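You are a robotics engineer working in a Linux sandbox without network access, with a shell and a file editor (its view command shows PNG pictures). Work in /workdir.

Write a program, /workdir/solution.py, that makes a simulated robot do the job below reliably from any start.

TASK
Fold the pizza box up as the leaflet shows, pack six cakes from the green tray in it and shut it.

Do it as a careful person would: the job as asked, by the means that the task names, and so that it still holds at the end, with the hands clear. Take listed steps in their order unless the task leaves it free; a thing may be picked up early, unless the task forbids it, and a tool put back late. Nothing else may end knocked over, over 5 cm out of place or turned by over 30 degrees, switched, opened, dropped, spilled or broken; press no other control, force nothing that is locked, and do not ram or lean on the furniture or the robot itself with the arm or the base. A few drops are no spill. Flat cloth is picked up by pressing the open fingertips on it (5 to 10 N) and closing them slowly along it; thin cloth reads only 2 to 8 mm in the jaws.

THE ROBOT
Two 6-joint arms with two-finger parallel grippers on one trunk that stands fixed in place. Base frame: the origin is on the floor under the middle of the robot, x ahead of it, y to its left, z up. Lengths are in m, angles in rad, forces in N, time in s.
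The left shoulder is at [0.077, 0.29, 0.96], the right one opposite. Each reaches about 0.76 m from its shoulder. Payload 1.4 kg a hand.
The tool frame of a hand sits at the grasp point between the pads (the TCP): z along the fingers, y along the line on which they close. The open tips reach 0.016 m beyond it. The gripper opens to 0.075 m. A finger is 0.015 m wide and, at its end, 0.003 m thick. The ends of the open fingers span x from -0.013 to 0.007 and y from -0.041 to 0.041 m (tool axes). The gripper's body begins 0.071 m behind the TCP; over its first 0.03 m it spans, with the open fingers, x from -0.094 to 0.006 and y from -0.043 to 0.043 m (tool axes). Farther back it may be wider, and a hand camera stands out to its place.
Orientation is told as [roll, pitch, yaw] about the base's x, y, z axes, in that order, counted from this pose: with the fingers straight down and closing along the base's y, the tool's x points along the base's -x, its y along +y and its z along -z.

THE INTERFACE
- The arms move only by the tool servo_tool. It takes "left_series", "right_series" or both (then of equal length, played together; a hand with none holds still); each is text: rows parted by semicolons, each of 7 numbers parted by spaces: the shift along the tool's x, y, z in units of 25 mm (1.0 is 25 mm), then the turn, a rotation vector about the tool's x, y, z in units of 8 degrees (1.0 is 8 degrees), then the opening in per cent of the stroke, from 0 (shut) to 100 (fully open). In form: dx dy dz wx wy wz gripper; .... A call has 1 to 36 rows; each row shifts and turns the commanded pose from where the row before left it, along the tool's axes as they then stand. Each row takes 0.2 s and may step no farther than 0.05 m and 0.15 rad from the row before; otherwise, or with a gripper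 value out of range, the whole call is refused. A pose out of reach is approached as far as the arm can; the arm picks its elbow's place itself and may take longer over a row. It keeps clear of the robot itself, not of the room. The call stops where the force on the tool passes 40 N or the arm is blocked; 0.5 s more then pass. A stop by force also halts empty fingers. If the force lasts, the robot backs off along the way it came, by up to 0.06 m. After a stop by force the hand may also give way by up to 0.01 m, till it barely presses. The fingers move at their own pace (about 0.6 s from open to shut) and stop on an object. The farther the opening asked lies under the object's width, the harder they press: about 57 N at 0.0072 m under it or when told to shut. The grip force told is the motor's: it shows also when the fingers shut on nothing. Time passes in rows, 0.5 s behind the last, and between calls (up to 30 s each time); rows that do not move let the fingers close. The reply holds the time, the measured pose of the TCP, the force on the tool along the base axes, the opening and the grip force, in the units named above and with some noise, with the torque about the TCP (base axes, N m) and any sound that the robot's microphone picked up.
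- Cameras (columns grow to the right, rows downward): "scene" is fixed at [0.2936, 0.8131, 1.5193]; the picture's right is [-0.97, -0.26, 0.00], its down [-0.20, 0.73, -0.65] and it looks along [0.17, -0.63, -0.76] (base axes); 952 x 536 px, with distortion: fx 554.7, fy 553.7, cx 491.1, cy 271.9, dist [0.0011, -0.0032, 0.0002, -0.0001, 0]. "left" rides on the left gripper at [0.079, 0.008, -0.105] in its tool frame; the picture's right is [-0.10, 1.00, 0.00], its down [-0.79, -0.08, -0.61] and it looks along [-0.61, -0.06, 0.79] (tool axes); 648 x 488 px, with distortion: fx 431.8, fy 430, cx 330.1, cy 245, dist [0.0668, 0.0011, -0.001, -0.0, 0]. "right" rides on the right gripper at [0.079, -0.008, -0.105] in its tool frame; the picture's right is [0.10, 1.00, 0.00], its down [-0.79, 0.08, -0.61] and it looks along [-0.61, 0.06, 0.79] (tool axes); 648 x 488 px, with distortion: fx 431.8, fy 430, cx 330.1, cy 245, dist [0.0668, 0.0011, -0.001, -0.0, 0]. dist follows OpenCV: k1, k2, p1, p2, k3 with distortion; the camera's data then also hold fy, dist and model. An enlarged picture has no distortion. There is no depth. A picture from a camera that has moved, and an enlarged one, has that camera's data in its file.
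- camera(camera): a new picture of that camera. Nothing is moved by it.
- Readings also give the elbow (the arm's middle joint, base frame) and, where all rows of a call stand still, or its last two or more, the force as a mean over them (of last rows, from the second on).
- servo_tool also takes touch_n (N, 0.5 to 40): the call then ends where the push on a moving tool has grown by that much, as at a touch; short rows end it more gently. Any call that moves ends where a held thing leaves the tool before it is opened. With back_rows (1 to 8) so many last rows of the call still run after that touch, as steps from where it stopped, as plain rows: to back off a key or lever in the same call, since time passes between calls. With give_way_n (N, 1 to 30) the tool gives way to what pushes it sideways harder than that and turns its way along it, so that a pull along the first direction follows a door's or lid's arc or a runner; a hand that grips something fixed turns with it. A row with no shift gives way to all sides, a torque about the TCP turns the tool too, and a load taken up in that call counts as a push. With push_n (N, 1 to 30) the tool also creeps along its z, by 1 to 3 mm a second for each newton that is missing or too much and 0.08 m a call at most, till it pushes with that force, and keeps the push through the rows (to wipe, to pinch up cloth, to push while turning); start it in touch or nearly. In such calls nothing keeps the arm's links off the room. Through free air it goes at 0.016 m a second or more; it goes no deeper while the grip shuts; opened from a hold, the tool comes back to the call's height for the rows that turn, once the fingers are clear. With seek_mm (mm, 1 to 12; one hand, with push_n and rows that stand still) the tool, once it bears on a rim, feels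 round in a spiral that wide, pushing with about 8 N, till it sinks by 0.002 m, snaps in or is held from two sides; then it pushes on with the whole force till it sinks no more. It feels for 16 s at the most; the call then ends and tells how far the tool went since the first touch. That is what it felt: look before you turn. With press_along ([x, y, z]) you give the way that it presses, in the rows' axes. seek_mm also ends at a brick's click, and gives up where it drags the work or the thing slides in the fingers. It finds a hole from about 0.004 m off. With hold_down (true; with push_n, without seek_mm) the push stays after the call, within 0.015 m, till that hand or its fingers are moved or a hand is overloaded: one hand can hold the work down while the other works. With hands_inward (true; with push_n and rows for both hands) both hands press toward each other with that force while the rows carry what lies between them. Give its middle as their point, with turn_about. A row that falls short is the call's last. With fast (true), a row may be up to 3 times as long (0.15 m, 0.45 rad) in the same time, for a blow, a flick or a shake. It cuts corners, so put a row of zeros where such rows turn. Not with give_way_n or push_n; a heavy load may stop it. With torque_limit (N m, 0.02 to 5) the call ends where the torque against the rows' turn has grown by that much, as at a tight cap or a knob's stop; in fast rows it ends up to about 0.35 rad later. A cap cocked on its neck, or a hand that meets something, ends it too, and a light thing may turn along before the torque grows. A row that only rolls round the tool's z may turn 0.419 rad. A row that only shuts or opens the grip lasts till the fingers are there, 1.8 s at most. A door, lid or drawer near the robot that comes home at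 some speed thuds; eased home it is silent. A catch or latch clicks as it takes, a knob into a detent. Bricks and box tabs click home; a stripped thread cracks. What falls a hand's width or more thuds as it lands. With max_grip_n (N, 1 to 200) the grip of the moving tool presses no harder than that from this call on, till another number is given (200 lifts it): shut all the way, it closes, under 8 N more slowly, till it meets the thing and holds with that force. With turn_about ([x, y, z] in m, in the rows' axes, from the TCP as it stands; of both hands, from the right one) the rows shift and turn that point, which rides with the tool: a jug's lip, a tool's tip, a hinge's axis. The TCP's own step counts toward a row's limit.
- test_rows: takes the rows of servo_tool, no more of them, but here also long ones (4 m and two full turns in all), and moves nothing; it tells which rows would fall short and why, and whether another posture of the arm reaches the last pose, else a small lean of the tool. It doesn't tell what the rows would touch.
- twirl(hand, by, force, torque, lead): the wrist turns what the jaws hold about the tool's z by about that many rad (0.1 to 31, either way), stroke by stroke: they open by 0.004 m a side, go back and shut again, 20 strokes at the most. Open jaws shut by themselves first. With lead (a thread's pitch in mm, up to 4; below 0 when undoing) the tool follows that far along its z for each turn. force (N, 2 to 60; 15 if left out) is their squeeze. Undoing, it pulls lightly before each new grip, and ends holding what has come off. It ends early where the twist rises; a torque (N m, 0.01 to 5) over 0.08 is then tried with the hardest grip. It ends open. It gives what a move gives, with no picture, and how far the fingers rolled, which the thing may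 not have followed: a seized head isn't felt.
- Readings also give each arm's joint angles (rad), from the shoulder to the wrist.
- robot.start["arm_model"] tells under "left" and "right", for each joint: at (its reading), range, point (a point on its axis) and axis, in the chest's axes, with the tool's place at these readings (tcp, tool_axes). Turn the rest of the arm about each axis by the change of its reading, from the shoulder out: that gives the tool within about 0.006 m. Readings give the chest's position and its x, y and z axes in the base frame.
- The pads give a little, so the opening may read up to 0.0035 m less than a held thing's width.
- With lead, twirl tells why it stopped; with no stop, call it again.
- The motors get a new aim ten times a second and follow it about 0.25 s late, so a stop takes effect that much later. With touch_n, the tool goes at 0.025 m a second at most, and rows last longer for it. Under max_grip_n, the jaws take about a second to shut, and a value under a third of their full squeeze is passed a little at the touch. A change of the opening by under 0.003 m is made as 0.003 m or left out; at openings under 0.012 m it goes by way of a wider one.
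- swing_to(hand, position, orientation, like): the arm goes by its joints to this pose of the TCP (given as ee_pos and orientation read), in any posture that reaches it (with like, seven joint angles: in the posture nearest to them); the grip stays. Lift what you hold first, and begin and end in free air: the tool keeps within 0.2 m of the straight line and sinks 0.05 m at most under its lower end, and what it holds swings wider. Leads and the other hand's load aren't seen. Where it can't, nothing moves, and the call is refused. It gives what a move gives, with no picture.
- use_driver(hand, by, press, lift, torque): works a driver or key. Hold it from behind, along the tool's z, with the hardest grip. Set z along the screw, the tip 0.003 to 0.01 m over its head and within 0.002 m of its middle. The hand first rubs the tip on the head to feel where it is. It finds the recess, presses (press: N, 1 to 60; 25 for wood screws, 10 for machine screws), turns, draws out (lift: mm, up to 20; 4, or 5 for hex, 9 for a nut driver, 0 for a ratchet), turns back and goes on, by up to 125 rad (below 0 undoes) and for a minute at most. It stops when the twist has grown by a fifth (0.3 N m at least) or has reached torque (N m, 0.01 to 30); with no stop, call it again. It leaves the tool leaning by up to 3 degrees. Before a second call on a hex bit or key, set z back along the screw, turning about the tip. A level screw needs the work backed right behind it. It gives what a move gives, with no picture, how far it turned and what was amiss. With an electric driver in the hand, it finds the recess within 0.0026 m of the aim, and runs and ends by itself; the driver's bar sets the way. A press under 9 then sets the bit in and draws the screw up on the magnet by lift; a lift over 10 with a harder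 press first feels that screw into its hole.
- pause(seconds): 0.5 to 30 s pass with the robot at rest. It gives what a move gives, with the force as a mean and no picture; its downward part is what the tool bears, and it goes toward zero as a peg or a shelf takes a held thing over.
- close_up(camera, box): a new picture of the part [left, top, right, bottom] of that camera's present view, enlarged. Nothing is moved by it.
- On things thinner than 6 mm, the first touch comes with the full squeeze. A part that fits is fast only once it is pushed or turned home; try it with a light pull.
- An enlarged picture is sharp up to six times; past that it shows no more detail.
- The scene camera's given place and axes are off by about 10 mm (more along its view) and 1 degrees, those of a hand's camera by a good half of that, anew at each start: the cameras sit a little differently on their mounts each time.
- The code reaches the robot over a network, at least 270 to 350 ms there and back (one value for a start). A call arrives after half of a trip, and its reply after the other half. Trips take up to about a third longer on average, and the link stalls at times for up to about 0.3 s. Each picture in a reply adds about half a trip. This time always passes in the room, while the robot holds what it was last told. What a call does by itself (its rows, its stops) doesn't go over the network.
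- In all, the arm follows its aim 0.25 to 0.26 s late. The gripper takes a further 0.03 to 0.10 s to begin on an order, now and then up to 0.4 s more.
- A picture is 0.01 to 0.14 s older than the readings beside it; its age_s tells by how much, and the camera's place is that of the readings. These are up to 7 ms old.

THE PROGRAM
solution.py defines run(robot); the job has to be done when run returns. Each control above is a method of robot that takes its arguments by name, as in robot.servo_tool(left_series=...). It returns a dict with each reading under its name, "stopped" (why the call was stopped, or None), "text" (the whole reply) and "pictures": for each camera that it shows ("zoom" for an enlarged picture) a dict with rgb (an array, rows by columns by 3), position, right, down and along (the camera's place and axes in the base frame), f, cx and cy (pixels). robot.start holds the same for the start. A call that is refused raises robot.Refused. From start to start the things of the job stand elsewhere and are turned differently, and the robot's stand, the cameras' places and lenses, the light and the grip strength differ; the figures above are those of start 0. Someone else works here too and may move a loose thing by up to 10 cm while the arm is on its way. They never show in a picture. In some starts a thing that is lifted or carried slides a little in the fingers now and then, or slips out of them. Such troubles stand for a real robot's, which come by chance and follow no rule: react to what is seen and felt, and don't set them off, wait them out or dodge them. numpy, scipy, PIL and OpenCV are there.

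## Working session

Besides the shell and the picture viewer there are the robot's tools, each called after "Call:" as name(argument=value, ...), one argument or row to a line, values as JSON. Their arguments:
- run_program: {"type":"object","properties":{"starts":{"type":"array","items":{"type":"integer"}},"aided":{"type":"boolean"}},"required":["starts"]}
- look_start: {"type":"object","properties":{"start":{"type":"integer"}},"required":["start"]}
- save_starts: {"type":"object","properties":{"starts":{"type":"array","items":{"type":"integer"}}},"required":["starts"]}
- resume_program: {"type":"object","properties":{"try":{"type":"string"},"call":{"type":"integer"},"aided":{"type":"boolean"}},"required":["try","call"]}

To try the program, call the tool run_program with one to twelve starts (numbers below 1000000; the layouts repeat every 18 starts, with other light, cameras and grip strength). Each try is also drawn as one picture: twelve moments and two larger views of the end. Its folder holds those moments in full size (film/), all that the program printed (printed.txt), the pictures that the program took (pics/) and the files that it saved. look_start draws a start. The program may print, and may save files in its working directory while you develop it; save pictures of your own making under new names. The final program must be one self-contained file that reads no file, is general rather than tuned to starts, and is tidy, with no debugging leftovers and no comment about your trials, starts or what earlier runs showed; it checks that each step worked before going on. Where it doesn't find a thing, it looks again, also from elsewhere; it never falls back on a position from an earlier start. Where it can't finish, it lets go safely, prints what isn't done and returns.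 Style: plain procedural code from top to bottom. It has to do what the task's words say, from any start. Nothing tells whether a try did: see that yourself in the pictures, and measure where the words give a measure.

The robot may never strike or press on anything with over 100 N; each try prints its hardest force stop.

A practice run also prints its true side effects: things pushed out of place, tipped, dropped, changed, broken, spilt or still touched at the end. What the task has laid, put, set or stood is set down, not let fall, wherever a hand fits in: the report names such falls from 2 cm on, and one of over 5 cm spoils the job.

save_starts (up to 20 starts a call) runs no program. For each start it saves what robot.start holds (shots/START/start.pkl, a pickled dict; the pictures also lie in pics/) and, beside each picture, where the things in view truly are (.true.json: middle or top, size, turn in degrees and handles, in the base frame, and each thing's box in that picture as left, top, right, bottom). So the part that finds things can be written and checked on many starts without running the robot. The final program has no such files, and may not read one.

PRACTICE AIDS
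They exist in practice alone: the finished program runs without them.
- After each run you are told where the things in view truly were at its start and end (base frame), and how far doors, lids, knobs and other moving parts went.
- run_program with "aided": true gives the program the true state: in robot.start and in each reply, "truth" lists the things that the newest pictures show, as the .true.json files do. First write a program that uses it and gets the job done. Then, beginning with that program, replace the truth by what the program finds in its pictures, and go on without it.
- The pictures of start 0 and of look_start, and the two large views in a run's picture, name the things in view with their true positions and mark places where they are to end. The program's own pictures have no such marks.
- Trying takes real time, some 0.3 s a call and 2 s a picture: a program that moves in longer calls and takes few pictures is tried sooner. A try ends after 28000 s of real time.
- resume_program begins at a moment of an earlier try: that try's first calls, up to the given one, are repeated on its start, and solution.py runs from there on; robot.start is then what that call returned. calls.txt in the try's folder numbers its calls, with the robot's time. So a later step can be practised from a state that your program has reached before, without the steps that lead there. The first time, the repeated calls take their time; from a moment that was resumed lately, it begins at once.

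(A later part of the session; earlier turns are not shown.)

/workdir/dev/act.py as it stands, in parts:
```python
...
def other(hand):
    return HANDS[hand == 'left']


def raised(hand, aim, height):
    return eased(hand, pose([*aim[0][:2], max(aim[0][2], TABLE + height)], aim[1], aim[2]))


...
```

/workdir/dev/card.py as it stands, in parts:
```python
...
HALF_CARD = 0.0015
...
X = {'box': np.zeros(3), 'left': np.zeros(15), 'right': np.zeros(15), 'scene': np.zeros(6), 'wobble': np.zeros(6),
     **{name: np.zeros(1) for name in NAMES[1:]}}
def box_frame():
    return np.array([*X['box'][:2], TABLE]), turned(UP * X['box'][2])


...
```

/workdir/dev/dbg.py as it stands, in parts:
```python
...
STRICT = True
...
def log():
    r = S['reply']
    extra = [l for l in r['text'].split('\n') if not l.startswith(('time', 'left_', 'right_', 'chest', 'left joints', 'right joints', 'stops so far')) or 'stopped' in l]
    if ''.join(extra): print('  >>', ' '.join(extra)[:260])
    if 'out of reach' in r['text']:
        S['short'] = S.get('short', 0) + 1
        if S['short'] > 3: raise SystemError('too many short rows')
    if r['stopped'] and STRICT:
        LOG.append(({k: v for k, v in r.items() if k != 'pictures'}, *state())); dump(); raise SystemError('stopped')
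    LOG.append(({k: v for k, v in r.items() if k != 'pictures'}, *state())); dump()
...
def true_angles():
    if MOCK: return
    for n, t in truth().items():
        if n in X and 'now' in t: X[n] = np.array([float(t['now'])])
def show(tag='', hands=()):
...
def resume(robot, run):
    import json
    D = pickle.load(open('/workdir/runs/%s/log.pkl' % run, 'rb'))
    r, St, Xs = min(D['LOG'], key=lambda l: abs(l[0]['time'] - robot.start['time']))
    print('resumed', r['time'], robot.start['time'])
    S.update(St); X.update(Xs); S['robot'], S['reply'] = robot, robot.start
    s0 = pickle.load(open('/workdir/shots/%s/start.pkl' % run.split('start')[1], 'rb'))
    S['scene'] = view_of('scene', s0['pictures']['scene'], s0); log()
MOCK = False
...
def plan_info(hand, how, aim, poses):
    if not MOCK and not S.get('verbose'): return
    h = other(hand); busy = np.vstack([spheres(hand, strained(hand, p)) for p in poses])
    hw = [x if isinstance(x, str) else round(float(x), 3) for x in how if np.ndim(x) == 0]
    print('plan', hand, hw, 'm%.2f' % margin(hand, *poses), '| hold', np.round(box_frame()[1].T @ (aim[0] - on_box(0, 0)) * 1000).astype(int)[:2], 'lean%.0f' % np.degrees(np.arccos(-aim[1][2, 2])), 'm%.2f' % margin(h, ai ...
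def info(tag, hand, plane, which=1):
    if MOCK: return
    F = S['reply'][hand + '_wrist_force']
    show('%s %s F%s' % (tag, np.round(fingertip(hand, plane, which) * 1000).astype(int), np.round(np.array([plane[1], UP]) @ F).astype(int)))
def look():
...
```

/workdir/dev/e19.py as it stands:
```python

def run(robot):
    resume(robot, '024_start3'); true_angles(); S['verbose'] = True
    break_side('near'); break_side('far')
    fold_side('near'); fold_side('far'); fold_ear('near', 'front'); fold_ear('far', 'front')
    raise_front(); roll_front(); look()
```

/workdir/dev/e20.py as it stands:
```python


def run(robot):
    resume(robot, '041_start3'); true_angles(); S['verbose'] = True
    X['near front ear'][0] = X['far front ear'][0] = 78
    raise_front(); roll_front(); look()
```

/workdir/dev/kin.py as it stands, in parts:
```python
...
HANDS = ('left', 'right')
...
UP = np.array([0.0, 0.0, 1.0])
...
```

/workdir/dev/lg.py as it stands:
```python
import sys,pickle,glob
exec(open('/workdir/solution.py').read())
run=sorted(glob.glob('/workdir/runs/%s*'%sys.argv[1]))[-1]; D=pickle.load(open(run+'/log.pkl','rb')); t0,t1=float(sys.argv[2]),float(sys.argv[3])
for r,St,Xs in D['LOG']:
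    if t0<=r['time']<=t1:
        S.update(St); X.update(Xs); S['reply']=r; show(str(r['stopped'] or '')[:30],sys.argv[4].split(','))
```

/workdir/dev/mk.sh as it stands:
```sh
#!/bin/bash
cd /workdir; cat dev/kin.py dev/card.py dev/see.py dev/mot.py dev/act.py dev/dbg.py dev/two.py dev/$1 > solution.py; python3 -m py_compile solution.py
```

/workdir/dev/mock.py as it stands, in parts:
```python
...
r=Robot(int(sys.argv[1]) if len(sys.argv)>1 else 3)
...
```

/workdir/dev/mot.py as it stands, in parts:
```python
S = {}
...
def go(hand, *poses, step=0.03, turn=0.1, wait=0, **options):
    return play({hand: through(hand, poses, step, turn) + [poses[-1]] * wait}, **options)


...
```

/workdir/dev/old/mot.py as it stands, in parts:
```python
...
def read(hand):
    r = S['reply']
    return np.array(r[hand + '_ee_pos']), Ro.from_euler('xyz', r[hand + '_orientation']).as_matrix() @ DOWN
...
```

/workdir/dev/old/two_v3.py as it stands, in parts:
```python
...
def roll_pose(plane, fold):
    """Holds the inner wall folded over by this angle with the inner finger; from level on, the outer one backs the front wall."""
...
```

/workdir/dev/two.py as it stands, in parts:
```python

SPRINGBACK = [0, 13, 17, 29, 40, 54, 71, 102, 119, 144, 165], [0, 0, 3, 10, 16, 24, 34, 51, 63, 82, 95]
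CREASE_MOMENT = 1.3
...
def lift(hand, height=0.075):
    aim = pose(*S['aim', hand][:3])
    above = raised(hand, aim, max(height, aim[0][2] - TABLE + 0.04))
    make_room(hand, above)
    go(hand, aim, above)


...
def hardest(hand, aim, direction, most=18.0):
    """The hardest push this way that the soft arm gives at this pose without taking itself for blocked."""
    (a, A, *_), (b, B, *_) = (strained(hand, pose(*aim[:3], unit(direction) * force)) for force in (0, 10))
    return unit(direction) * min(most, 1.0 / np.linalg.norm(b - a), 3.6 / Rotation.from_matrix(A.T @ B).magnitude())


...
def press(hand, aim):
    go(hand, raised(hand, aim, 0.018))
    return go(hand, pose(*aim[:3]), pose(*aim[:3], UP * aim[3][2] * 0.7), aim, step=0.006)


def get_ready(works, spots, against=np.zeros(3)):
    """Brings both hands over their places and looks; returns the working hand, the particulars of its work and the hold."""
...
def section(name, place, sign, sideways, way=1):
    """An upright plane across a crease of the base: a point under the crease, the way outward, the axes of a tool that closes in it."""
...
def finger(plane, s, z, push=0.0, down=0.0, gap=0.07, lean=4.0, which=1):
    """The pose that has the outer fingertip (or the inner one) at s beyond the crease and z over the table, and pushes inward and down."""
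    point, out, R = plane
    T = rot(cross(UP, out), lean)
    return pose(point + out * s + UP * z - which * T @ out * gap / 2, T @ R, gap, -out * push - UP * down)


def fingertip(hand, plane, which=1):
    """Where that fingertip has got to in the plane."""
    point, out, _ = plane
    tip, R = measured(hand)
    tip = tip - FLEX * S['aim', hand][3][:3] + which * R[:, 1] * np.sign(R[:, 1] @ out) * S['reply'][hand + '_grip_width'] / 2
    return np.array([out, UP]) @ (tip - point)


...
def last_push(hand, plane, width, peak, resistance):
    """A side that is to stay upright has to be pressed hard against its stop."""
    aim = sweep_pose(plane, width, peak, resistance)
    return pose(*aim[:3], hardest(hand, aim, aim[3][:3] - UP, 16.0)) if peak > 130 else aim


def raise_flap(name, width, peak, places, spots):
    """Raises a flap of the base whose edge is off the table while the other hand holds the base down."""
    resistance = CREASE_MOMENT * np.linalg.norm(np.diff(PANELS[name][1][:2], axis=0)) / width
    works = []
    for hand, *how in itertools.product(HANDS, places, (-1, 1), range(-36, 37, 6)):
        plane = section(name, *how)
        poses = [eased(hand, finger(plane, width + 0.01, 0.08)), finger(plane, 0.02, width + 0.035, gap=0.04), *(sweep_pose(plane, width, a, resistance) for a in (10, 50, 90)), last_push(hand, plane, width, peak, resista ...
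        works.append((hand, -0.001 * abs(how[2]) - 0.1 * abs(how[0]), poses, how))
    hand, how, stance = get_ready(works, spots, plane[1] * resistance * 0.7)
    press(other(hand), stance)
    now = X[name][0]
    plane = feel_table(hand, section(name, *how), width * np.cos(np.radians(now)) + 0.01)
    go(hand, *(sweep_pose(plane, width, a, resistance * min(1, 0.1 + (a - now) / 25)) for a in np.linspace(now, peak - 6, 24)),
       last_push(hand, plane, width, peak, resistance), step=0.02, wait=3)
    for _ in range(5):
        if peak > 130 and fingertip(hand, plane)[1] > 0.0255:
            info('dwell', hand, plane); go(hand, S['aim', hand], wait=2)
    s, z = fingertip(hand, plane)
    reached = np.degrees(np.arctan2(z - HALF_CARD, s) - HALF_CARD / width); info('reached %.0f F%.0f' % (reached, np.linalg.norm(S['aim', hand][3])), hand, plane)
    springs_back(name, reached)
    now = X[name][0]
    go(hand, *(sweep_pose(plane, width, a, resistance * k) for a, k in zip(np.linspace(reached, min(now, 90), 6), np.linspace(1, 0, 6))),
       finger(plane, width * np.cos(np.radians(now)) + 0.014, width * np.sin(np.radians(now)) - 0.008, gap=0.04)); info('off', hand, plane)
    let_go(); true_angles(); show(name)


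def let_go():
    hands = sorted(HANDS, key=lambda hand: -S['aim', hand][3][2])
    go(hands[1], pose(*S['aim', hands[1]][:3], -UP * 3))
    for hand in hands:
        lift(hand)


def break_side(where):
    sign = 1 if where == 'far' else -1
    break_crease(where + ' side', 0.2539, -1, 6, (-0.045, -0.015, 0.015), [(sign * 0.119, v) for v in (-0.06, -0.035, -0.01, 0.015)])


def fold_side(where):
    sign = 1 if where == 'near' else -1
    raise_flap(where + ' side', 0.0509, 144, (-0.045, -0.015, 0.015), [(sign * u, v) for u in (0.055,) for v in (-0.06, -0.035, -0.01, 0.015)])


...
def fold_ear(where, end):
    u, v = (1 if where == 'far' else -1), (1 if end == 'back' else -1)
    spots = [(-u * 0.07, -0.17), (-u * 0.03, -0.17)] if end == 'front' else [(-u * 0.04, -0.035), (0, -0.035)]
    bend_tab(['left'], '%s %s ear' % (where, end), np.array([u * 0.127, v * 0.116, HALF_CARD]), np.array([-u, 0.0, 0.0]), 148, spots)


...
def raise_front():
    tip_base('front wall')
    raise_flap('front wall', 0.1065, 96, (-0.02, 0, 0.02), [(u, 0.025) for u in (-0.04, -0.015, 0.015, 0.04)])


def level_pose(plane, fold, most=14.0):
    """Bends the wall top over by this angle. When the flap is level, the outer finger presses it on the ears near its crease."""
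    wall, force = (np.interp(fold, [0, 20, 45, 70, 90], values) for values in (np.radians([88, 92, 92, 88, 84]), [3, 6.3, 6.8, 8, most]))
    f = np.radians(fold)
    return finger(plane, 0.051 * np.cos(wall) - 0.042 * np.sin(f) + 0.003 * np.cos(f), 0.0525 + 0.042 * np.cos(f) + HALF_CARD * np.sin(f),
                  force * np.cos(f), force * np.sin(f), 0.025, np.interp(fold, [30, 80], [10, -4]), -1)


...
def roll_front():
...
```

```bash
cd /workdir && python3 - <<'E'
s=open('dev/two.py').read()
s=s.replace("hardest(hand, aim, aim[3][:3] - UP, 16.0)","hardest(hand, aim, -0.38 * plane[1] - UP)")
s=s.replace("""    for _ in range(5):
        if peak > 130 and fingertip(hand, plane)[1] > 0.0255:
            info('dwell', hand, plane); go(hand, S['aim', hand], wait=2)
""","""    for _ in range(14):
        if peak > 130 and fingertip(hand, plane)[1] > 0.0185:
            info('dwell', hand, plane); go(hand, S['aim', hand], wait=2)
""")
s=s.replace("np.linspace(now, peak - 6, 24)","np.linspace(now, min(peak - 6, 138), 24)").replace("0.0509, 144,","0.0509, 154,")
s=s.replace("SPRINGBACK = [0, 13, 17, 29, 40, 54, 71, 102, 119, 144, 165], [0, 0, 3, 10, 16, 24, 34, 51, 63, 82, 95]","SPRINGBACK = [0, 13, 17, 29, 40, 54, 71, 102, 119, 144, 160], [0, 0, 3, 10, 16, 24, 34, 51, 63, 79, 94]")
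open('dev/two.py','w').write(s)
open('dev/e19.py','w').write('''

def run(robot):
    resume(robot, '024_start3'); true_angles(); S['verbose'] = True
    break_side('near'); break_side('far')
    fold_side('near'); fold_side('far'); fold_ear('near', 'front'); fold_ear('far', 'front')
    raise_front(); roll_front(); look()
''')
s=open('dev/dbg.py').read()
s=s.replace("if not MOCK and not S.get('verbose'): return","if not MOCK and not S.get('plans'): return")
open('dev/dbg.py','w').write(s)
E
sh dev/mk.sh e19.py && time python3 dev/mock.py 3 46 | grep -v '^-'
```

```text
resumed 128.9 128.9
plan left [-0.015, 1.0, 0.0, -1.0] m0.23 | hold [-119  -60] lean15 m0.31 apart66 card22 F-18
plan right [-0.045, -1.0, -30.0, -1.0] m0.24 | hold [119 -35] lean15 m0.38 apart48 card16 F-18
plan right [-0.045, -1.0, -30.0] m0.29 | hold [ 55 -35] lean30 m0.45 apart48 card15 F-18
plan left [-0.045, 1.0, -12.0] m0.28 | hold [-55 -60] lean28 m0.59 apart47 card4 F-13
plan left [0.0, 0.0] m0.64 | hold [  30 -170] lean40 m0.25 apart62 card13 F-15
plan left [0.0, 0.0] m0.07 | hold [ -70 -170] lean15 m0.42 apart81 card17 F-17
plan left ['near', 0.055, -1.0, -30.0] m0.24 | hold [  0 -99] lean31 m0.28 apart83 card18 F-14
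plan right [-0.02, 1.0, 36.0] m0.21 | hold [15 25] lean30 m0.73 apart50 card15 F-18
plan right [-0.03, 1.0, 42.0] m0.13 | hold [ 0 40] lean30 m0.78 apart74 card15 F-18
most 12.532780443607283
mock: time 469 calls 146 pics 0
real	0m21.318s
user	0m21.248s
sys	0m0.096s
```

Call:
resume_program(
  try="024_start3",
  call=47,
  aided=true,
)

```text
start 3: the program crashed; ended at 474 s after 147 calls; force stops 0; side effects: cake box is still touched; cake box front is still touched; cake box inner is still touched; picture: runs/046_start3/film.png
truly, at the start (base frame, m): pizza box middle [0.435, 0.186, 0.741], turned 6.0 degrees; cake middle [0.452, -0.251, 0.758], turned -1.0 degrees; pizza box inside top [0.435, 0.188, 0.743], turned 6.0 degrees; cake middle [0.454, -0.173, 0.758], turned -1.0 degrees; cake middle [0.376, -0.093, 0.758], turned -1.0 degrees; cake middle [0.374, -0.171, 0.758], turned -1.0 degrees; cake middle [0.372, -0.249, 0.758], turned -1.0 degrees; cake middle [0.456, -0.095, 0.758], turned -1.0 degrees; green tray middle [0.414, -0.172, 0.747], turned -1.0 degrees; pizza box left front ear middle [0.32, 0.066, 0.741], turned to -0.0 degrees (shut 90.0, open 0.0); pizza box left side middle [0.308, 0.173, 0.741], turned to 0.0 degrees (shut 90.0, open 0.0); pizza box front wall middle [0.446, 0.08, 0.741], turned to -0.0 degrees (shut 90.0, open 0.0); pizza box wall top middle [0.449, 0.051, 0.741], turned to -0.0 degrees (shut 90.0, open 0.0); pizza box left back ear middle [0.297, 0.279, 0.741], turned to 0.0 degrees (shut 90.0, open 0.0); pizza box inner wall middle [0.452, 0.023, 0.741], turned to -0.0 degrees (shut 90.0, open 0.0); pizza box back wall middle [0.424, 0.293, 0.741], turned to -0.0 degrees (shut 90.0,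 open 0.0)
truly, at the end (base frame, m): pizza box middle [0.427, 0.245, 0.742], turned 7.0 degrees; cake middle [0.452, -0.251, 0.758], turned -1.0 degrees; pizza box inside top [0.427, 0.247, 0.743], turned 7.0 degrees; cake middle [0.454, -0.173, 0.758], turned -1.0 degrees; cake middle [0.376, -0.093, 0.758], turned -1.0 degrees; cake middle [0.374, -0.171, 0.758], turned -1.0 degrees; cake middle [0.456, -0.095, 0.758], turned -1.0 degrees; pizza box left front ear middle [0.366, 0.158, 0.767], turned to 89.6 degrees (shut 90.0, open 0.0); pizza box front wall middle [0.438, 0.164, 0.767], turned to 89.7 degrees (shut 90.0, open 0.0); pizza box inner wall middle [0.437, 0.172, 0.77], turned to 107.2 degrees (shut 90.0, open 0.0); pizza box back wall middle [0.413, 0.351, 0.741], turned to 0.0 degrees (shut 90.0, open 0.0); pizza box wall top middle [0.438, 0.167, 0.794], turned to 69.8 degrees (shut 90.0, open 0.0); pizza box left side middle [0.326, 0.232, 0.767], turned to 89.3 degrees (shut 90.0, open 0.0); pizza box right side middle [0.528, 0.258, 0.767], turned to 89.4 degrees (shut 90.0, open 0.0); pizza box right back ear middle [0.53, 0.362, 0.767], turned to -33.1 degrees (shut 90.0, open 0.0); pizza box right front ear middle [0.509, 0.177, 0.767], turned to 89.6 degrees (shut 90.0, open 0.0)
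truly, parts that move: pizza box left front ear turns from 90 (shut) to 0 (open) degrees: -0 at the start, -75 to 146 on the way, 89.6 at the end; pizza box left side turns from 90 (shut) to 0 (open) degrees: 0 at the start, -0.1 to 160.1 on the way, 89.3 at the end; pizza box front wall turns from 90 (shut) to 0 (open) degrees: -0 at the start, -1.8 to 92.2 on the way, 89.7 at the end; pizza box wall top turns from 90 (shut) to 0 (open) degrees: -0 at the start, -0.1 to 90.8 on the way, 69.8 at the end; pizza box left back ear turns from 90 (shut) to 0 (open) degrees: 0 at the start, -74.9 to 0.3 on the way, -37.8 at the end; pizza box inner wall turns from 90 (shut) to 0 (open) degrees: -0 at the start, -0 to 107.2 on the way, 107.2 at the end; pizza box back wall turns from 90 (shut) to 0 (open) degrees: -0 at the start, -2.1 to 8.9 on the way, 0 at the end; pizza box left lid wing turns from 90 (shut) to 0 (open) degrees: 0.1 at the start, 0.1 to 1.3 on the way, 1.2 at the end
nd (1 is at the shoulder); short by 0.008 m and 0.052 rad)
peak t=352  | [ 109 -116   24] d[0 0 0] r[0 0 0] F[2 0 2] g2
far front ear t=367 box 426,245,8/0 FFE=65 FW=-1 FS=82 BW=-0
look [-2.7 -7.3 -0.7] [0.39 0.7 ] t=380 
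grip t=390 box 427,244,7/0  | [-107   54   26] d[-4 -1 -6] r[ 0 -1  1] F[-2  3  4] g2
tipped t=393 box 430,224,7/42 FW=42 NFE=82 FFE=70 BW=-2 | [-104    5  108] d[-1  3 -4] r[ 2 -1  0] F[-2  3 -3] g2
front wall t=404 box 427,245,7/0 FW=8 NFE=77 FFE=64
look [-4.7 -6.3  0.5] [0.68 0.55] t=412 FS=79
table [118   0] F[0 8] t=422 FW=2 BW=0 FS=82
reached 96 F3 [-12  97] F[7 0] t=428 IW=7 WT=8 FW=91 NFE=91 FFE=91
off [87 68] F[-1 -1] t=431 IW=1 WT=1 FW=45 NFE=79 FFE=78
front wall t=436 
look [-4.9 -6.8 -0.2] [0.63 0.33] t=443 NS=82
most 12.219680785505503
behind [98 54] F[-1  1] t=451 
roll 25 [50 82] F[2 0] t=453 NFE=84 FW=64
roll 25 [ 4 94] F[ 6 -1] t=455 IW=3 WT=4 NFE=89 FW=87
roll 24 [-18  92] F[4 0] t=457 IW=12 WT=15 NFE=104 FW=92
roll 24 [-32  79] F[8 2] t=458 WT=41 NFE=106
roll 24 [-41  68] F[3 6] t=460 IW=16 WT=56
roll 25 [-41  56] F[-3 16] t=462 IW=43 NFE=103 WT=48
roll 25 [-41  56] F[-1 16] t=464 WT=50
roll 54 [-43  54] F[-3  8] t=465 WT=47 IW=49 FS=84
roll 51 [-41  50] F[2 9] t=468 NFE=102 IW=54 NS=84
roll 35 [-28   4] F[1 3] t=469 box 427,244,7/0 NFE=90 IW=64 FW=89 WT=91 NS=89 FS=89
roll 26 [-22   5] F[-2  4] t=471 IW=72
  >> stopped in row 4 (right hand): the held thing left the tool; the commanded pose is now the measured one
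Traceback (most recent call last):
  File "solution.py", line 1044, in run
    raise_front(); roll_front(); look()
                   ~~~~~~~~~~^^
  File "solution.py", line 1034, in roll_front
    go(hand, *path[i:i + 4]); info('roll %.0f' % (S['reply'][hand + '_grip_width'] * 1000), hand, plane, -1)
    ~~^^^^^^^^^^^^^^^^^^^^^^
  File "solution.py", line 448, in go
    return play({hand: through(hand, poses, step, turn) + [poses[-1]] * wait}, **options)
  File "solution.py", line 438, in play
    log()
    ~~~^^
  File "solution.py", line 634, in log
    LOG.append(({k: v for k, v in r.items() if k != 'pictures'}, *state())); dump(); raise SystemError('stopped')
                                                                                     ^^^^^^^^^^^^^^^^^^^^^^^^^^^^
SystemError: stopped
```

```bash
cd /workdir && grep -v '^  File\|^    ' runs/046_start3/printed.txt | sed -n '14,50p' | cut -c1-200; python3 dev/lg.py 046 455 480 right | cut -c1-170
```

```text
table [60  2] F[1 8] t=215 
dwell [-37  24] F[ 5 17] t=222 NFE=-36 NS=150
reached 158 F18 [-41  16] F[ 5 13] t=224 NFE=-75 NS=160 NBE=-75
off [14 38] F[-4  0] t=227 NFE=-38 NS=89
near side t=232 
look [-2.4 -5.9 -0.8] [1.01 0.49] t=247 NBE=-38
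table [60 -2] F[1 6] t=256 box 419,237,8/0 
dwell [-38  23] F[ 6 14] t=263 box 414,239,10/0 FS=146 FFE=-25 FBE=-25
dwell [-38  22] F[ 5 13] t=265 FS=147 FFE=-29 FBE=-29
dwell [-38  22] F[ 6 13] t=266 FFE=-31 FBE=-30
dwell [-38  21] F[ 5 11] t=268 FFE=-33 FBE=-33
dwell [-39  21] F[ 6 12] t=269 FS=150 FFE=-38 FBE=-38
dwell [-40  19] F[ 6 11] t=271 FS=152 FFE=-48 FBE=-48
reached 159 F16 [-42  16] F[ 6 11] t=272 box 414,240,10/0 FS=158 FFE=-69 FBE=-69
off [11 40] F[-2  0] t=276 box 415,240,10/0 FS=92 FFE=-34 FBE=-34
far side t=280 
look [-4.8 -6.5 -1.2] [0.75 0.35] t=296 
grip t=306 box 415,241,10/0 NFE=-40 | [-124 -104   24] d[-1  1 -2] r[0 0 0] F[1 0 2] g2
peak t=316 box 415,241,10/1 NFE=146 NS=87 | [-82 -46  26] d[ 3  4 -1] r[ 1 -1  0] F[ 2 -1 -1] g2
near front ear t=327 box 415,241,10/0 NFE=78
look [-4.4 -4.4  0.6] [0.56 0.51] t=342 
  >> left hand out of reach, approached as far as the arm can: row 1 (row 1: joint 6 at its end (1 is at the shoulder); short by 0.011 m and 0.017 rad)
grip t=351 box 417,241,10/2 FFE=-11 FW=2 FS=90 BW=-2 | [ 109 -116   24] d[0 0 0] r[0 0 0] F[ 1 -1  2] g2
  >> left hand out of reach, approached as far as the arm can: row 1 (row 1: joint 6 at its end (1 is at the shoulder); short by 0.008 m and 0.052 rad)
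peak t=352  | [ 109 -116   24] d[0 0 0] r[0 0 0] F[2 0 2] g2
far front ear t=367 box 426,245,8/0 FFE=65 FW=-1 FS=82 BW=-0
look [-2.7 -7.3 -0.7] [0.39 0.7 ] t=380 
grip t=390 box 427,244,7/0  | [-107   54   26] d[-4 -1 -6] r[ 0 -1  1] F[-2  3  4] g2
tipped t=393 box 430,224,7/42 FW=42 NFE=82 FFE=70 BW=-2 | [-104    5  108] d[-1  3 -4] r[ 2 -1  0] F[-2  3 -3] g2
front wall t=404 box 427,245,7/0 FW=8 NFE=77 FFE=64
look [-4.7 -6.3  0.5] [0.68 0.55] t=412 FS=79
table [118   0] F[0 8] t=422 FW=2 BW=0 FS=82
reached 96 F3 [-12  97] F[7 0] t=428 IW=7 WT=8 FW=91 NFE=91 FFE=91
off [87 68] F[-1 -1] t=431 IW=1 WT=1 FW=45 NFE=79 FFE=78
front wall t=436 
look [-4.9 -6.8 -0.2] [0.63 0.33] t=443 NS=82
most 12.219680785505503
 t=457 box 427,245,7/0 IW=12 WT=15 NFE=104 FW=92 FS=81 NS=82 FBE=-33 | [-33 -73  93] d[-3  9 -2] r[1 1 1] F[ 1 -4  0] g24
 t=458 WT=41 NFE=106 | [-35 -59  80] d[-5  7 -7] r[1 1 1] F[-2 -8  2] g24
 t=460 IW=16 WT=56 | [-36 -51  70] d[-6  7 -5] r[1 1 1] F[ 0 -3  6] g24
 t=462 IW=43 NFE=103 WT=48 | [-34 -53  58] d[-4  4 -1] r[1 1 1] F[ 0  3 16] g25
 t=464 WT=50 FS=83 | [-34 -53  58] d[-4  4 -1] r[1 1 1] F[-1  1 16] g25
 t=465 WT=47 IW=49 | [-33 -66  59] d[-3  3 -3] r[1 1 0] F[1 3 8] g54
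 t=468 NFE=102 IW=54 NS=84 FS=84 | [-33 -66  52] d[-3  4  6] r[1 0 0] F[-2 -2  9] g51
 t=469 box 427,244,7/0 NFE=90 IW=64 FW=89 WT=91 NS=89 FS=89 | [-44 -71   7] d[-14  -4 -28] r[-1  3  0] F[-1 -1  3] g35
 t=471 IW=72 | [-43 -72   7] d[-13  -1 -20] r[0 3 0] F[-1  2  4] g26
stopped in row 4 (right hand): t=473 box 427,245,7/0 IW=107 WT=70 FFE=90 | [-42 -78   8] d[-12   0 -14] r[0 2 0] F[0 0 1] g12
```

```bash
cd /workdir && python3 - <<'E'
s=open('dev/two.py').read()
s=s.replace("hardest(hand, aim, -0.38 * plane[1] - UP)","hardest(hand, aim, -0.42 * plane[1] - UP, 15.0)")
s=s.replace("for _ in range(14):\n        if peak > 130 and fingertip(hand, plane)[1] > 0.0185","for _ in range(4):\n        if peak > 130 and fingertip(hand, plane)[1] > 0.0245").replace("0.0509, 154,","0.0509, 148,")
s=s.replace("raise_flap('front wall', 0.1065, 96,","raise_flap('front wall', 0.1065, 90,")
a=s.index('def level_pose('); b=s.index('def grasp_marker') if 'def grasp_marker' in s else len(s)
s=s[:a]+'''def roll_pose(plane, wall, fold, moment, gap=0.03):
    """The inner finger holds the inner wall bent over by `fold` from the front wall, pressing as steeply as friction lets it."""
    w, f, radius = np.radians(wall), np.radians(wall + fold), 0.044
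    steep = f + np.radians(np.interp(fold, [0, 25, 80, 105], [0, 17, 17, 5]))
    return finger(plane, 0.051 * np.cos(w) + radius * np.cos(f) + 0.003 * np.sin(f), HALF_CARD + 0.051 * np.sin(w) + radius * np.sin(f) - HALF_CARD * np.cos(f),
                  moment / radius * np.sin(steep), -moment / radius * np.cos(steep), gap, np.interp(wall + fold, [110, 165], [10, -8]), -1)


def tuck_pose(plane, fold):
    """Bends the inner wall down by this angle with the inner finger while the outer one backs the front wall."""
    f = np.radians(fold)
    s = -0.004 - 0.037 * np.cos(f) - HALF_CARD * np.sin(f)
    return finger(plane, s, 0.0525 - 0.037 * np.sin(f) + HALF_CARD * np.cos(f), np.interp(fold, [0, 25, 50], [-1, -2, 0]), np.interp(fold, [0, 45, 80], [8.5, 6, 3]),
                  np.interp(fold, [25, 50], [0.016, 0.003]) - s, np.interp(fold, [0, 25], [-8, 0]), -1)


def roll_path(plane):
    """Breaks the wall top's crease against the ears, lets them spring back, and rolls the inner wall over them and down."""
    now, width = X['front wall'][0], 0.1065
    path = [finger(plane, width * np.cos(np.radians(now)) + 0.022, width * np.sin(np.radians(now)) - 0.016, 0, 0, 0.03, 10, -1)]
    for knots, n in [([(now + 5, 0, 0.02), (86, 5, 0.13)], 8), ([(88, 10, 0.18), (91, 27, 0.28), (90, 70, 0.29)], 12),
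                     ([(88, 62, 0.2), (66, 36, 0.06)], 4), ([(70, 44, 0.1), (80, 72, 0.28), (80, 102, 0.36, 0.055)], 12)]:
        knots = np.array([(*knot, 0.03)[:4] for knot in knots])
        path += [roll_pose(plane, *(np.interp(k, np.arange(len(knots)), column) for column in knots.T)) for k in np.linspace(0, len(knots) - 1, n)]
    return path + [tuck_pose(plane, fold) for fold in np.linspace(5, 80, 16)]


def roll_front():
    works = []
    for hand, *how in itertools.product(HANDS, (-0.03, 0, 0.03), (-1, 1), range(-42, 43, 6)):
        path = roll_path(section('front wall', *how))
        works.append((hand, -0.001 * abs(how[2]) - 0.1 * abs(how[0]), [raised(hand, path[0], 0.12)] + path[::9] + path[-1:], how))
    hand, how, stance = get_ready(works, [(u, v) for u in (-0.05, 0, 0.05) for v in (0.02, 0.04)], box_frame()[1][:, 1] * -2)
    plane = section('front wall', *how)
    press(other(hand), stance)
    path = roll_path(plane)
    go(hand, raised(hand, path[0], 0.12), path[0], wait=1); info('behind', hand, plane, -1)
    for i in range(1, len(path), 4):
        go(hand, *path[i:i + 4]); info('roll %.0f' % (S['reply'][hand + '_grip_width'] * 1000), hand, plane, -1)
    go(hand, finger(plane, -0.0035, 0.015, 0, 3, 0.006, 0, 0), wait=6, max_grip_n=30); info('shut %.1f' % (S['reply'][hand + '_grip_width'] * 1000), hand, plane, -1)
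    go(hand, finger(plane, -0.0035, 0.015, 0, 0, 0.03, 0, 0), wait=3, max_grip_n=200); info('open', hand, plane, -1)
    lift(hand, 0.13); let_go(); true_angles(); show('rolled')
'''
open('dev/two.py','w').write(s)
s=open('dev/dbg.py').read()
s=s.replace("if r['stopped'] and STRICT:","if r['stopped'] and STRICT and 'left the tool' not in r['stopped']:")
open('dev/dbg.py','w').write(s)
E
sh dev/mk.sh e20.py && time python3 dev/mock.py 3 141 | grep -v '^-'
```

```text
resumed 357.6 357.6
plan left ['near', 0.055, 1.0, -30.0] m0.36 | hold [  0 -99] lean31 m0.27 apart82 card14 F-13
plan right [-0.02, 1.0, 36.0] m0.23 | hold [40 25] lean21 m1.17 apart57 card18 F-18
plan right [-0.03, 1.0, 42.0] m0.25 | hold [ 0 20] lean30 m0.77 apart66 card15 F-18
mock: time 464 calls 47 pics 0
real	0m7.895s
user	0m7.878s
sys	0m0.117s
```

```bash
cd /workdir && ls dev runs | head -100 && wc -l dev/*.py && cat dev/kin.py dev/card.py
```

```text
dev:
act.py
card.py
dbg.py
e16.py
e17.py
e18.py
e19.py
e20.py
geo.py
kin.py
lay.py
lg.py
mk.sh
mock.py
mot.py
old
ov.py
plan.py
see.py
sheet.py
two.py
util.py

runs:
002_start13
003_start13
004_start3
005_start3
006_start3
007_start3
008_start3
009_start3
010_start3
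011_start3
012_start13
013_start10
013_start3
013_start5
014_start10
014_start3
015_start3
016_start3
017_start3
018_start3
019_start3
020_start3
021_start3
022_start3
023_start3
024_start3
025_start3
026_start3
027_start3
028_start3
029_start3
030_start3
031_start3
032_start3
033_start3
034_start3
035_start3
036_start3
037_start3
038_start3
039_start3
040_start3
041_start3
042_start3
043_start3
044_start3
045_start3
046_start3
  129 dev/act.py
   81 dev/card.py
  104 dev/dbg.py
    5 dev/e16.py
    6 dev/e17.py
   14 dev/e18.py
    7 dev/e19.py
    6 dev/e20.py
   17 dev/geo.py
   64 dev/kin.py
   13 dev/lay.py
    6 dev/lg.py
   45 dev/mock.py
  127 dev/mot.py
   22 dev/ov.py
   12 dev/plan.py
  213 dev/see.py
   14 dev/sheet.py
  319 dev/two.py
   19 dev/util.py
 1223 total
import itertools
import numpy as np
import cv2
from scipy.optimize import least_squares
from scipy.spatial.distance import cdist
from scipy.spatial.transform import Rotation

HANDS = ('left', 'right')
SHOULDER = {'left': np.array([0.06, 0.3, 0.96]), 'right': np.array([0.06, -0.3, 0.96])}
UP = np.array([0.0, 0.0, 1.0])
DOWN = np.diag([-1.0, 1.0, -1.0])
TIP = np.array([0.0, 0.0, 0.016])
WRIST = np.array([-0.0441, 0.0, -0.1825])
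STIFFNESS = np.array([80.0, 80.0, 80.0, 10.0, 10.0, 10.0])


def turned(vector):
    return cv2.Rodrigues(np.asarray(vector, float))[0]


def rot(axis, degrees):
    return turned(unit(axis) * np.radians(degrees))


def cross(a, b):
    return np.array([a[1] * b[2] - a[2] * b[1], a[2] * b[0] - a[0] * b[2], a[0] * b[1] - a[1] * b[0]])


def unit(v):
    return np.asarray(v, float) / np.linalg.norm(v)


def joints(hand, tip, R):
    """Joint angles for a fingertip pose, and the least margin to a limit (negative: out of reach)."""
    w = tip + R @ WRIST - SHOULDER[hand]
    turn = np.arctan2(w[1], w[0])
    out = np.array([np.cos(turn), np.sin(turn), 0.0])
    pitch = np.arctan2(R[:, 2] @ out, R[2, 2]) % (2 * np.pi)
    swing = np.arcsin(np.clip(R[:, 2] @ cross(UP, out), -1, 1))
    axis = np.sin(pitch) * UP - np.cos(pitch) * out
    roll = np.arctan2(axis @ R[:, 1], -axis @ R[:, 0])
    r, h = w @ out - 0.02 - 0.074 * np.sin(pitch), w[2] - 0.074 * np.cos(pitch)
    span = np.hypot(r, h)
    bend = np.arccos(np.clip((span ** 2 - 0.264 ** 2 - 0.2522 ** 2) / (2 * 0.264 * 0.2522), -1, 1))
    lift = np.arctan2(r, h) - np.arctan2(0.2522 * np.sin(bend), 0.264 + 0.2522 * np.cos(bend))
    elbow = bend + 0.2405
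    wrist = pitch - lift - elbow
    margin = min(2.059 - lift, 3.054 - elbow, 1.535 - abs(wrist), 1.535 - abs(swing), 2.059 - abs(roll), (0.5162 - span) * 8)
    return np.array([turn, lift, elbow, wrist, swing, roll]), margin


def chain(hand, q):
    """Fingertip pose, joint places and joint axes for the given joint angles."""
    out = np.array([np.cos(q[0]), np.sin(q[0]), 0.0])
    side = cross(UP, out)
    points = [SHOULDER[hand], SHOULDER[hand] + 0.02 * out]
    for length, angle in [(0.264, q[1]), (0.2522, q[1] + q[2] - 0.2405), (0.074, q[1] + q[2] + q[3])]:
        along = np.sin(angle) * out + np.cos(angle) * UP
        points.append(points[-1] + length * along)
    axis = cross(along, side)
    z = np.cos(q[4]) * along + np.sin(q[4]) * side
    x = -np.cos(q[5]) * axis + np.sin(q[5]) * cross(axis, z)
    R = np.array([x, cross(z, x), z]).T
    return points[-1] - R @ WRIST, R, np.array(points + points[-1:]), np.array([UP, side, side, side, axis, z])


TABLE = 0.74
HALF_CARD = 0.0015


def blank():
    """Panels of the flat blank as name: (parent, outline in m). An outline starts with its hinge and runs anticlockwise.
    The box frame has u across the blank, v from the front wall to the lid and z up."""
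    panels = {
        'base': (None, [(-101.5, -81.5), (101.5, -81.5), (101.5, 81.5), (-101.5, 81.5)]),
        'front wall': ('base', [(101.5, -81.5), (-101.5, -81.5), (-101.5, -132.5), (101.5, -132.5)]),
        'wall top': ('front wall', [(97.3, -132.5), (-97.3, -132.5), (-97.1, -139.5), (97.1, -139.5)]),
        'inner wall': ('wall top', [(97.1, -139.5), (-97.1, -139.5), (-95.1, -188), (-73, -188), (-71.4, -191), (-39.8, -191), (-38, -188),
                                    (38, -188), (39.8, -191), (71.4, -191), (73, -188), (95.1, -188)]),
        'back wall': ('base', [(-101.5, 81.5), (101.5, 81.5), (101.5, 132.5), (-101.5, 132.5)]),
        'lid': ('back wall', [(-97.5, 132.5), (97.5, 132.5), (97.5, 285.8), (-97.5, 285.8)]),
        'lid flap': ('lid', [(-92, 285.8), (92, 285.8), (80.7, 328.8), (-80.7, 328.8)])}
    for name, parent, outline in [
            ('side', 'base', [(101.5, 78.3), (101.5, -78.3), (152.4, -78.3), (152.4, 78.3)]),
            ('front ear', 'side', [(150.6, -78.3), (104.8, -78.3), (104.8, -136.5), (140, -136.5), (150.6, -117)]),
            ('back ear', 'side', [(104.8, 78.3), (150.6, 78.3), (150.6, 117), (140, 136.5), (104.8, 136.5)]),
            ('wing', 'lid', [(97.5, 279), (97.5, 137.8), (104.7, 139), (113, 144), (124, 156), (140.6, 186), (140.6, 262)])]:
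        mirrored = [(-u, v) for u, v in outline[1::-1] + outline[:1:-1]]
        for where, points in (('far ', outline), ('near ', mirrored)):
            panels[where + name] = (where + parent if parent == 'side' else parent, points)
    return {name: (parent, np.array([(u / 1000, v / 1000, HALF_CARD) for u, v in points])) for name, (parent, points) in panels.items()}


PANELS = blank()


def inside(outline, points):
    hull = outline if len(outline) < 12 else outline[[0, 1, 2, -1]]
    edges = np.roll(hull, -1, 0) - hull
    d = points[:, None] - hull
    return (edges[:, 0] * d[..., 1] - edges[:, 1] * d[..., 0] > 0).all(1)


def rims():
    """Points along the cut edges, the direction into the card at each, and its panel."""
    slots = [np.array([(u, -0.0735, HALF_CARD), (u + 0.0365, -0.0735, HALF_CARD), (u + 0.0365, -0.0785, HALF_CARD), (u, -0.0785, HALF_CARD)])
             for u in (-0.074, 0.0375)]
    points = []
    for name, outline in [(name, outline) for name, (_, outline) in PANELS.items()] + [('base', slot) for slot in slots]:
        others = [o for other, (_, o) in PANELS.items() if other != name]
        for a, b in zip(outline, np.roll(outline, -1, 0)):
            n, inward = int(np.linalg.norm(b - a) / 0.005), np.cross(UP, unit(b - a))
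            points += [(p, inward, NAMES.index(name)) for p in (a + (b - a) * (k + 0.5) / n for k in range(n))
                       if not any(inside(o, (p - 0.001 * inward)[None])[0] for o in others)]
    return [np.array(column) for column in zip(*points)]


NAMES = list(PANELS)
BOUNDS = [np.array([end(outline, 0) for _, outline in PANELS.values()]) for end in (np.min, np.max)]
RIM, RIM_INWARD, RIM_PANEL = rims()

# What is estimated from pictures: the box's place (x, y, turn), its hinge angles (degrees), each arm's errors
# (joint offsets, shift of its base, its camera's seat), the scene camera's seat and the wobble of one view.
X = {'box': np.zeros(3), 'left': np.zeros(15), 'right': np.zeros(15), 'scene': np.zeros(6), 'wobble': np.zeros(6),
     **{name: np.zeros(1) for name in NAMES[1:]}}


def box_frame():
    return np.array([*X['box'][:2], TABLE]), turned(UP * X['box'][2])


def panel_frames(angles={}):
    """Turn and shift that take each panel from the flat blank to where it is, or would be with these hinge angles."""
    frames = {'base': box_frame()[::-1]}
    for name in NAMES[1:]:
        parent, outline = PANELS[name]
        A, a = frames[parent]
        R = rot(outline[1] - outline[0], angles.get(name, X[name][0]))
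        frames[name] = A @ R, a + A @ (outline[0] - R @ outline[0])
    return [np.array(column) for column in zip(*frames.values())]


def placed(points, panels):
    turns, shifts = panel_frames()
    return np.einsum('nij,nj->ni', turns[panels], points) + shifts[panels]
```

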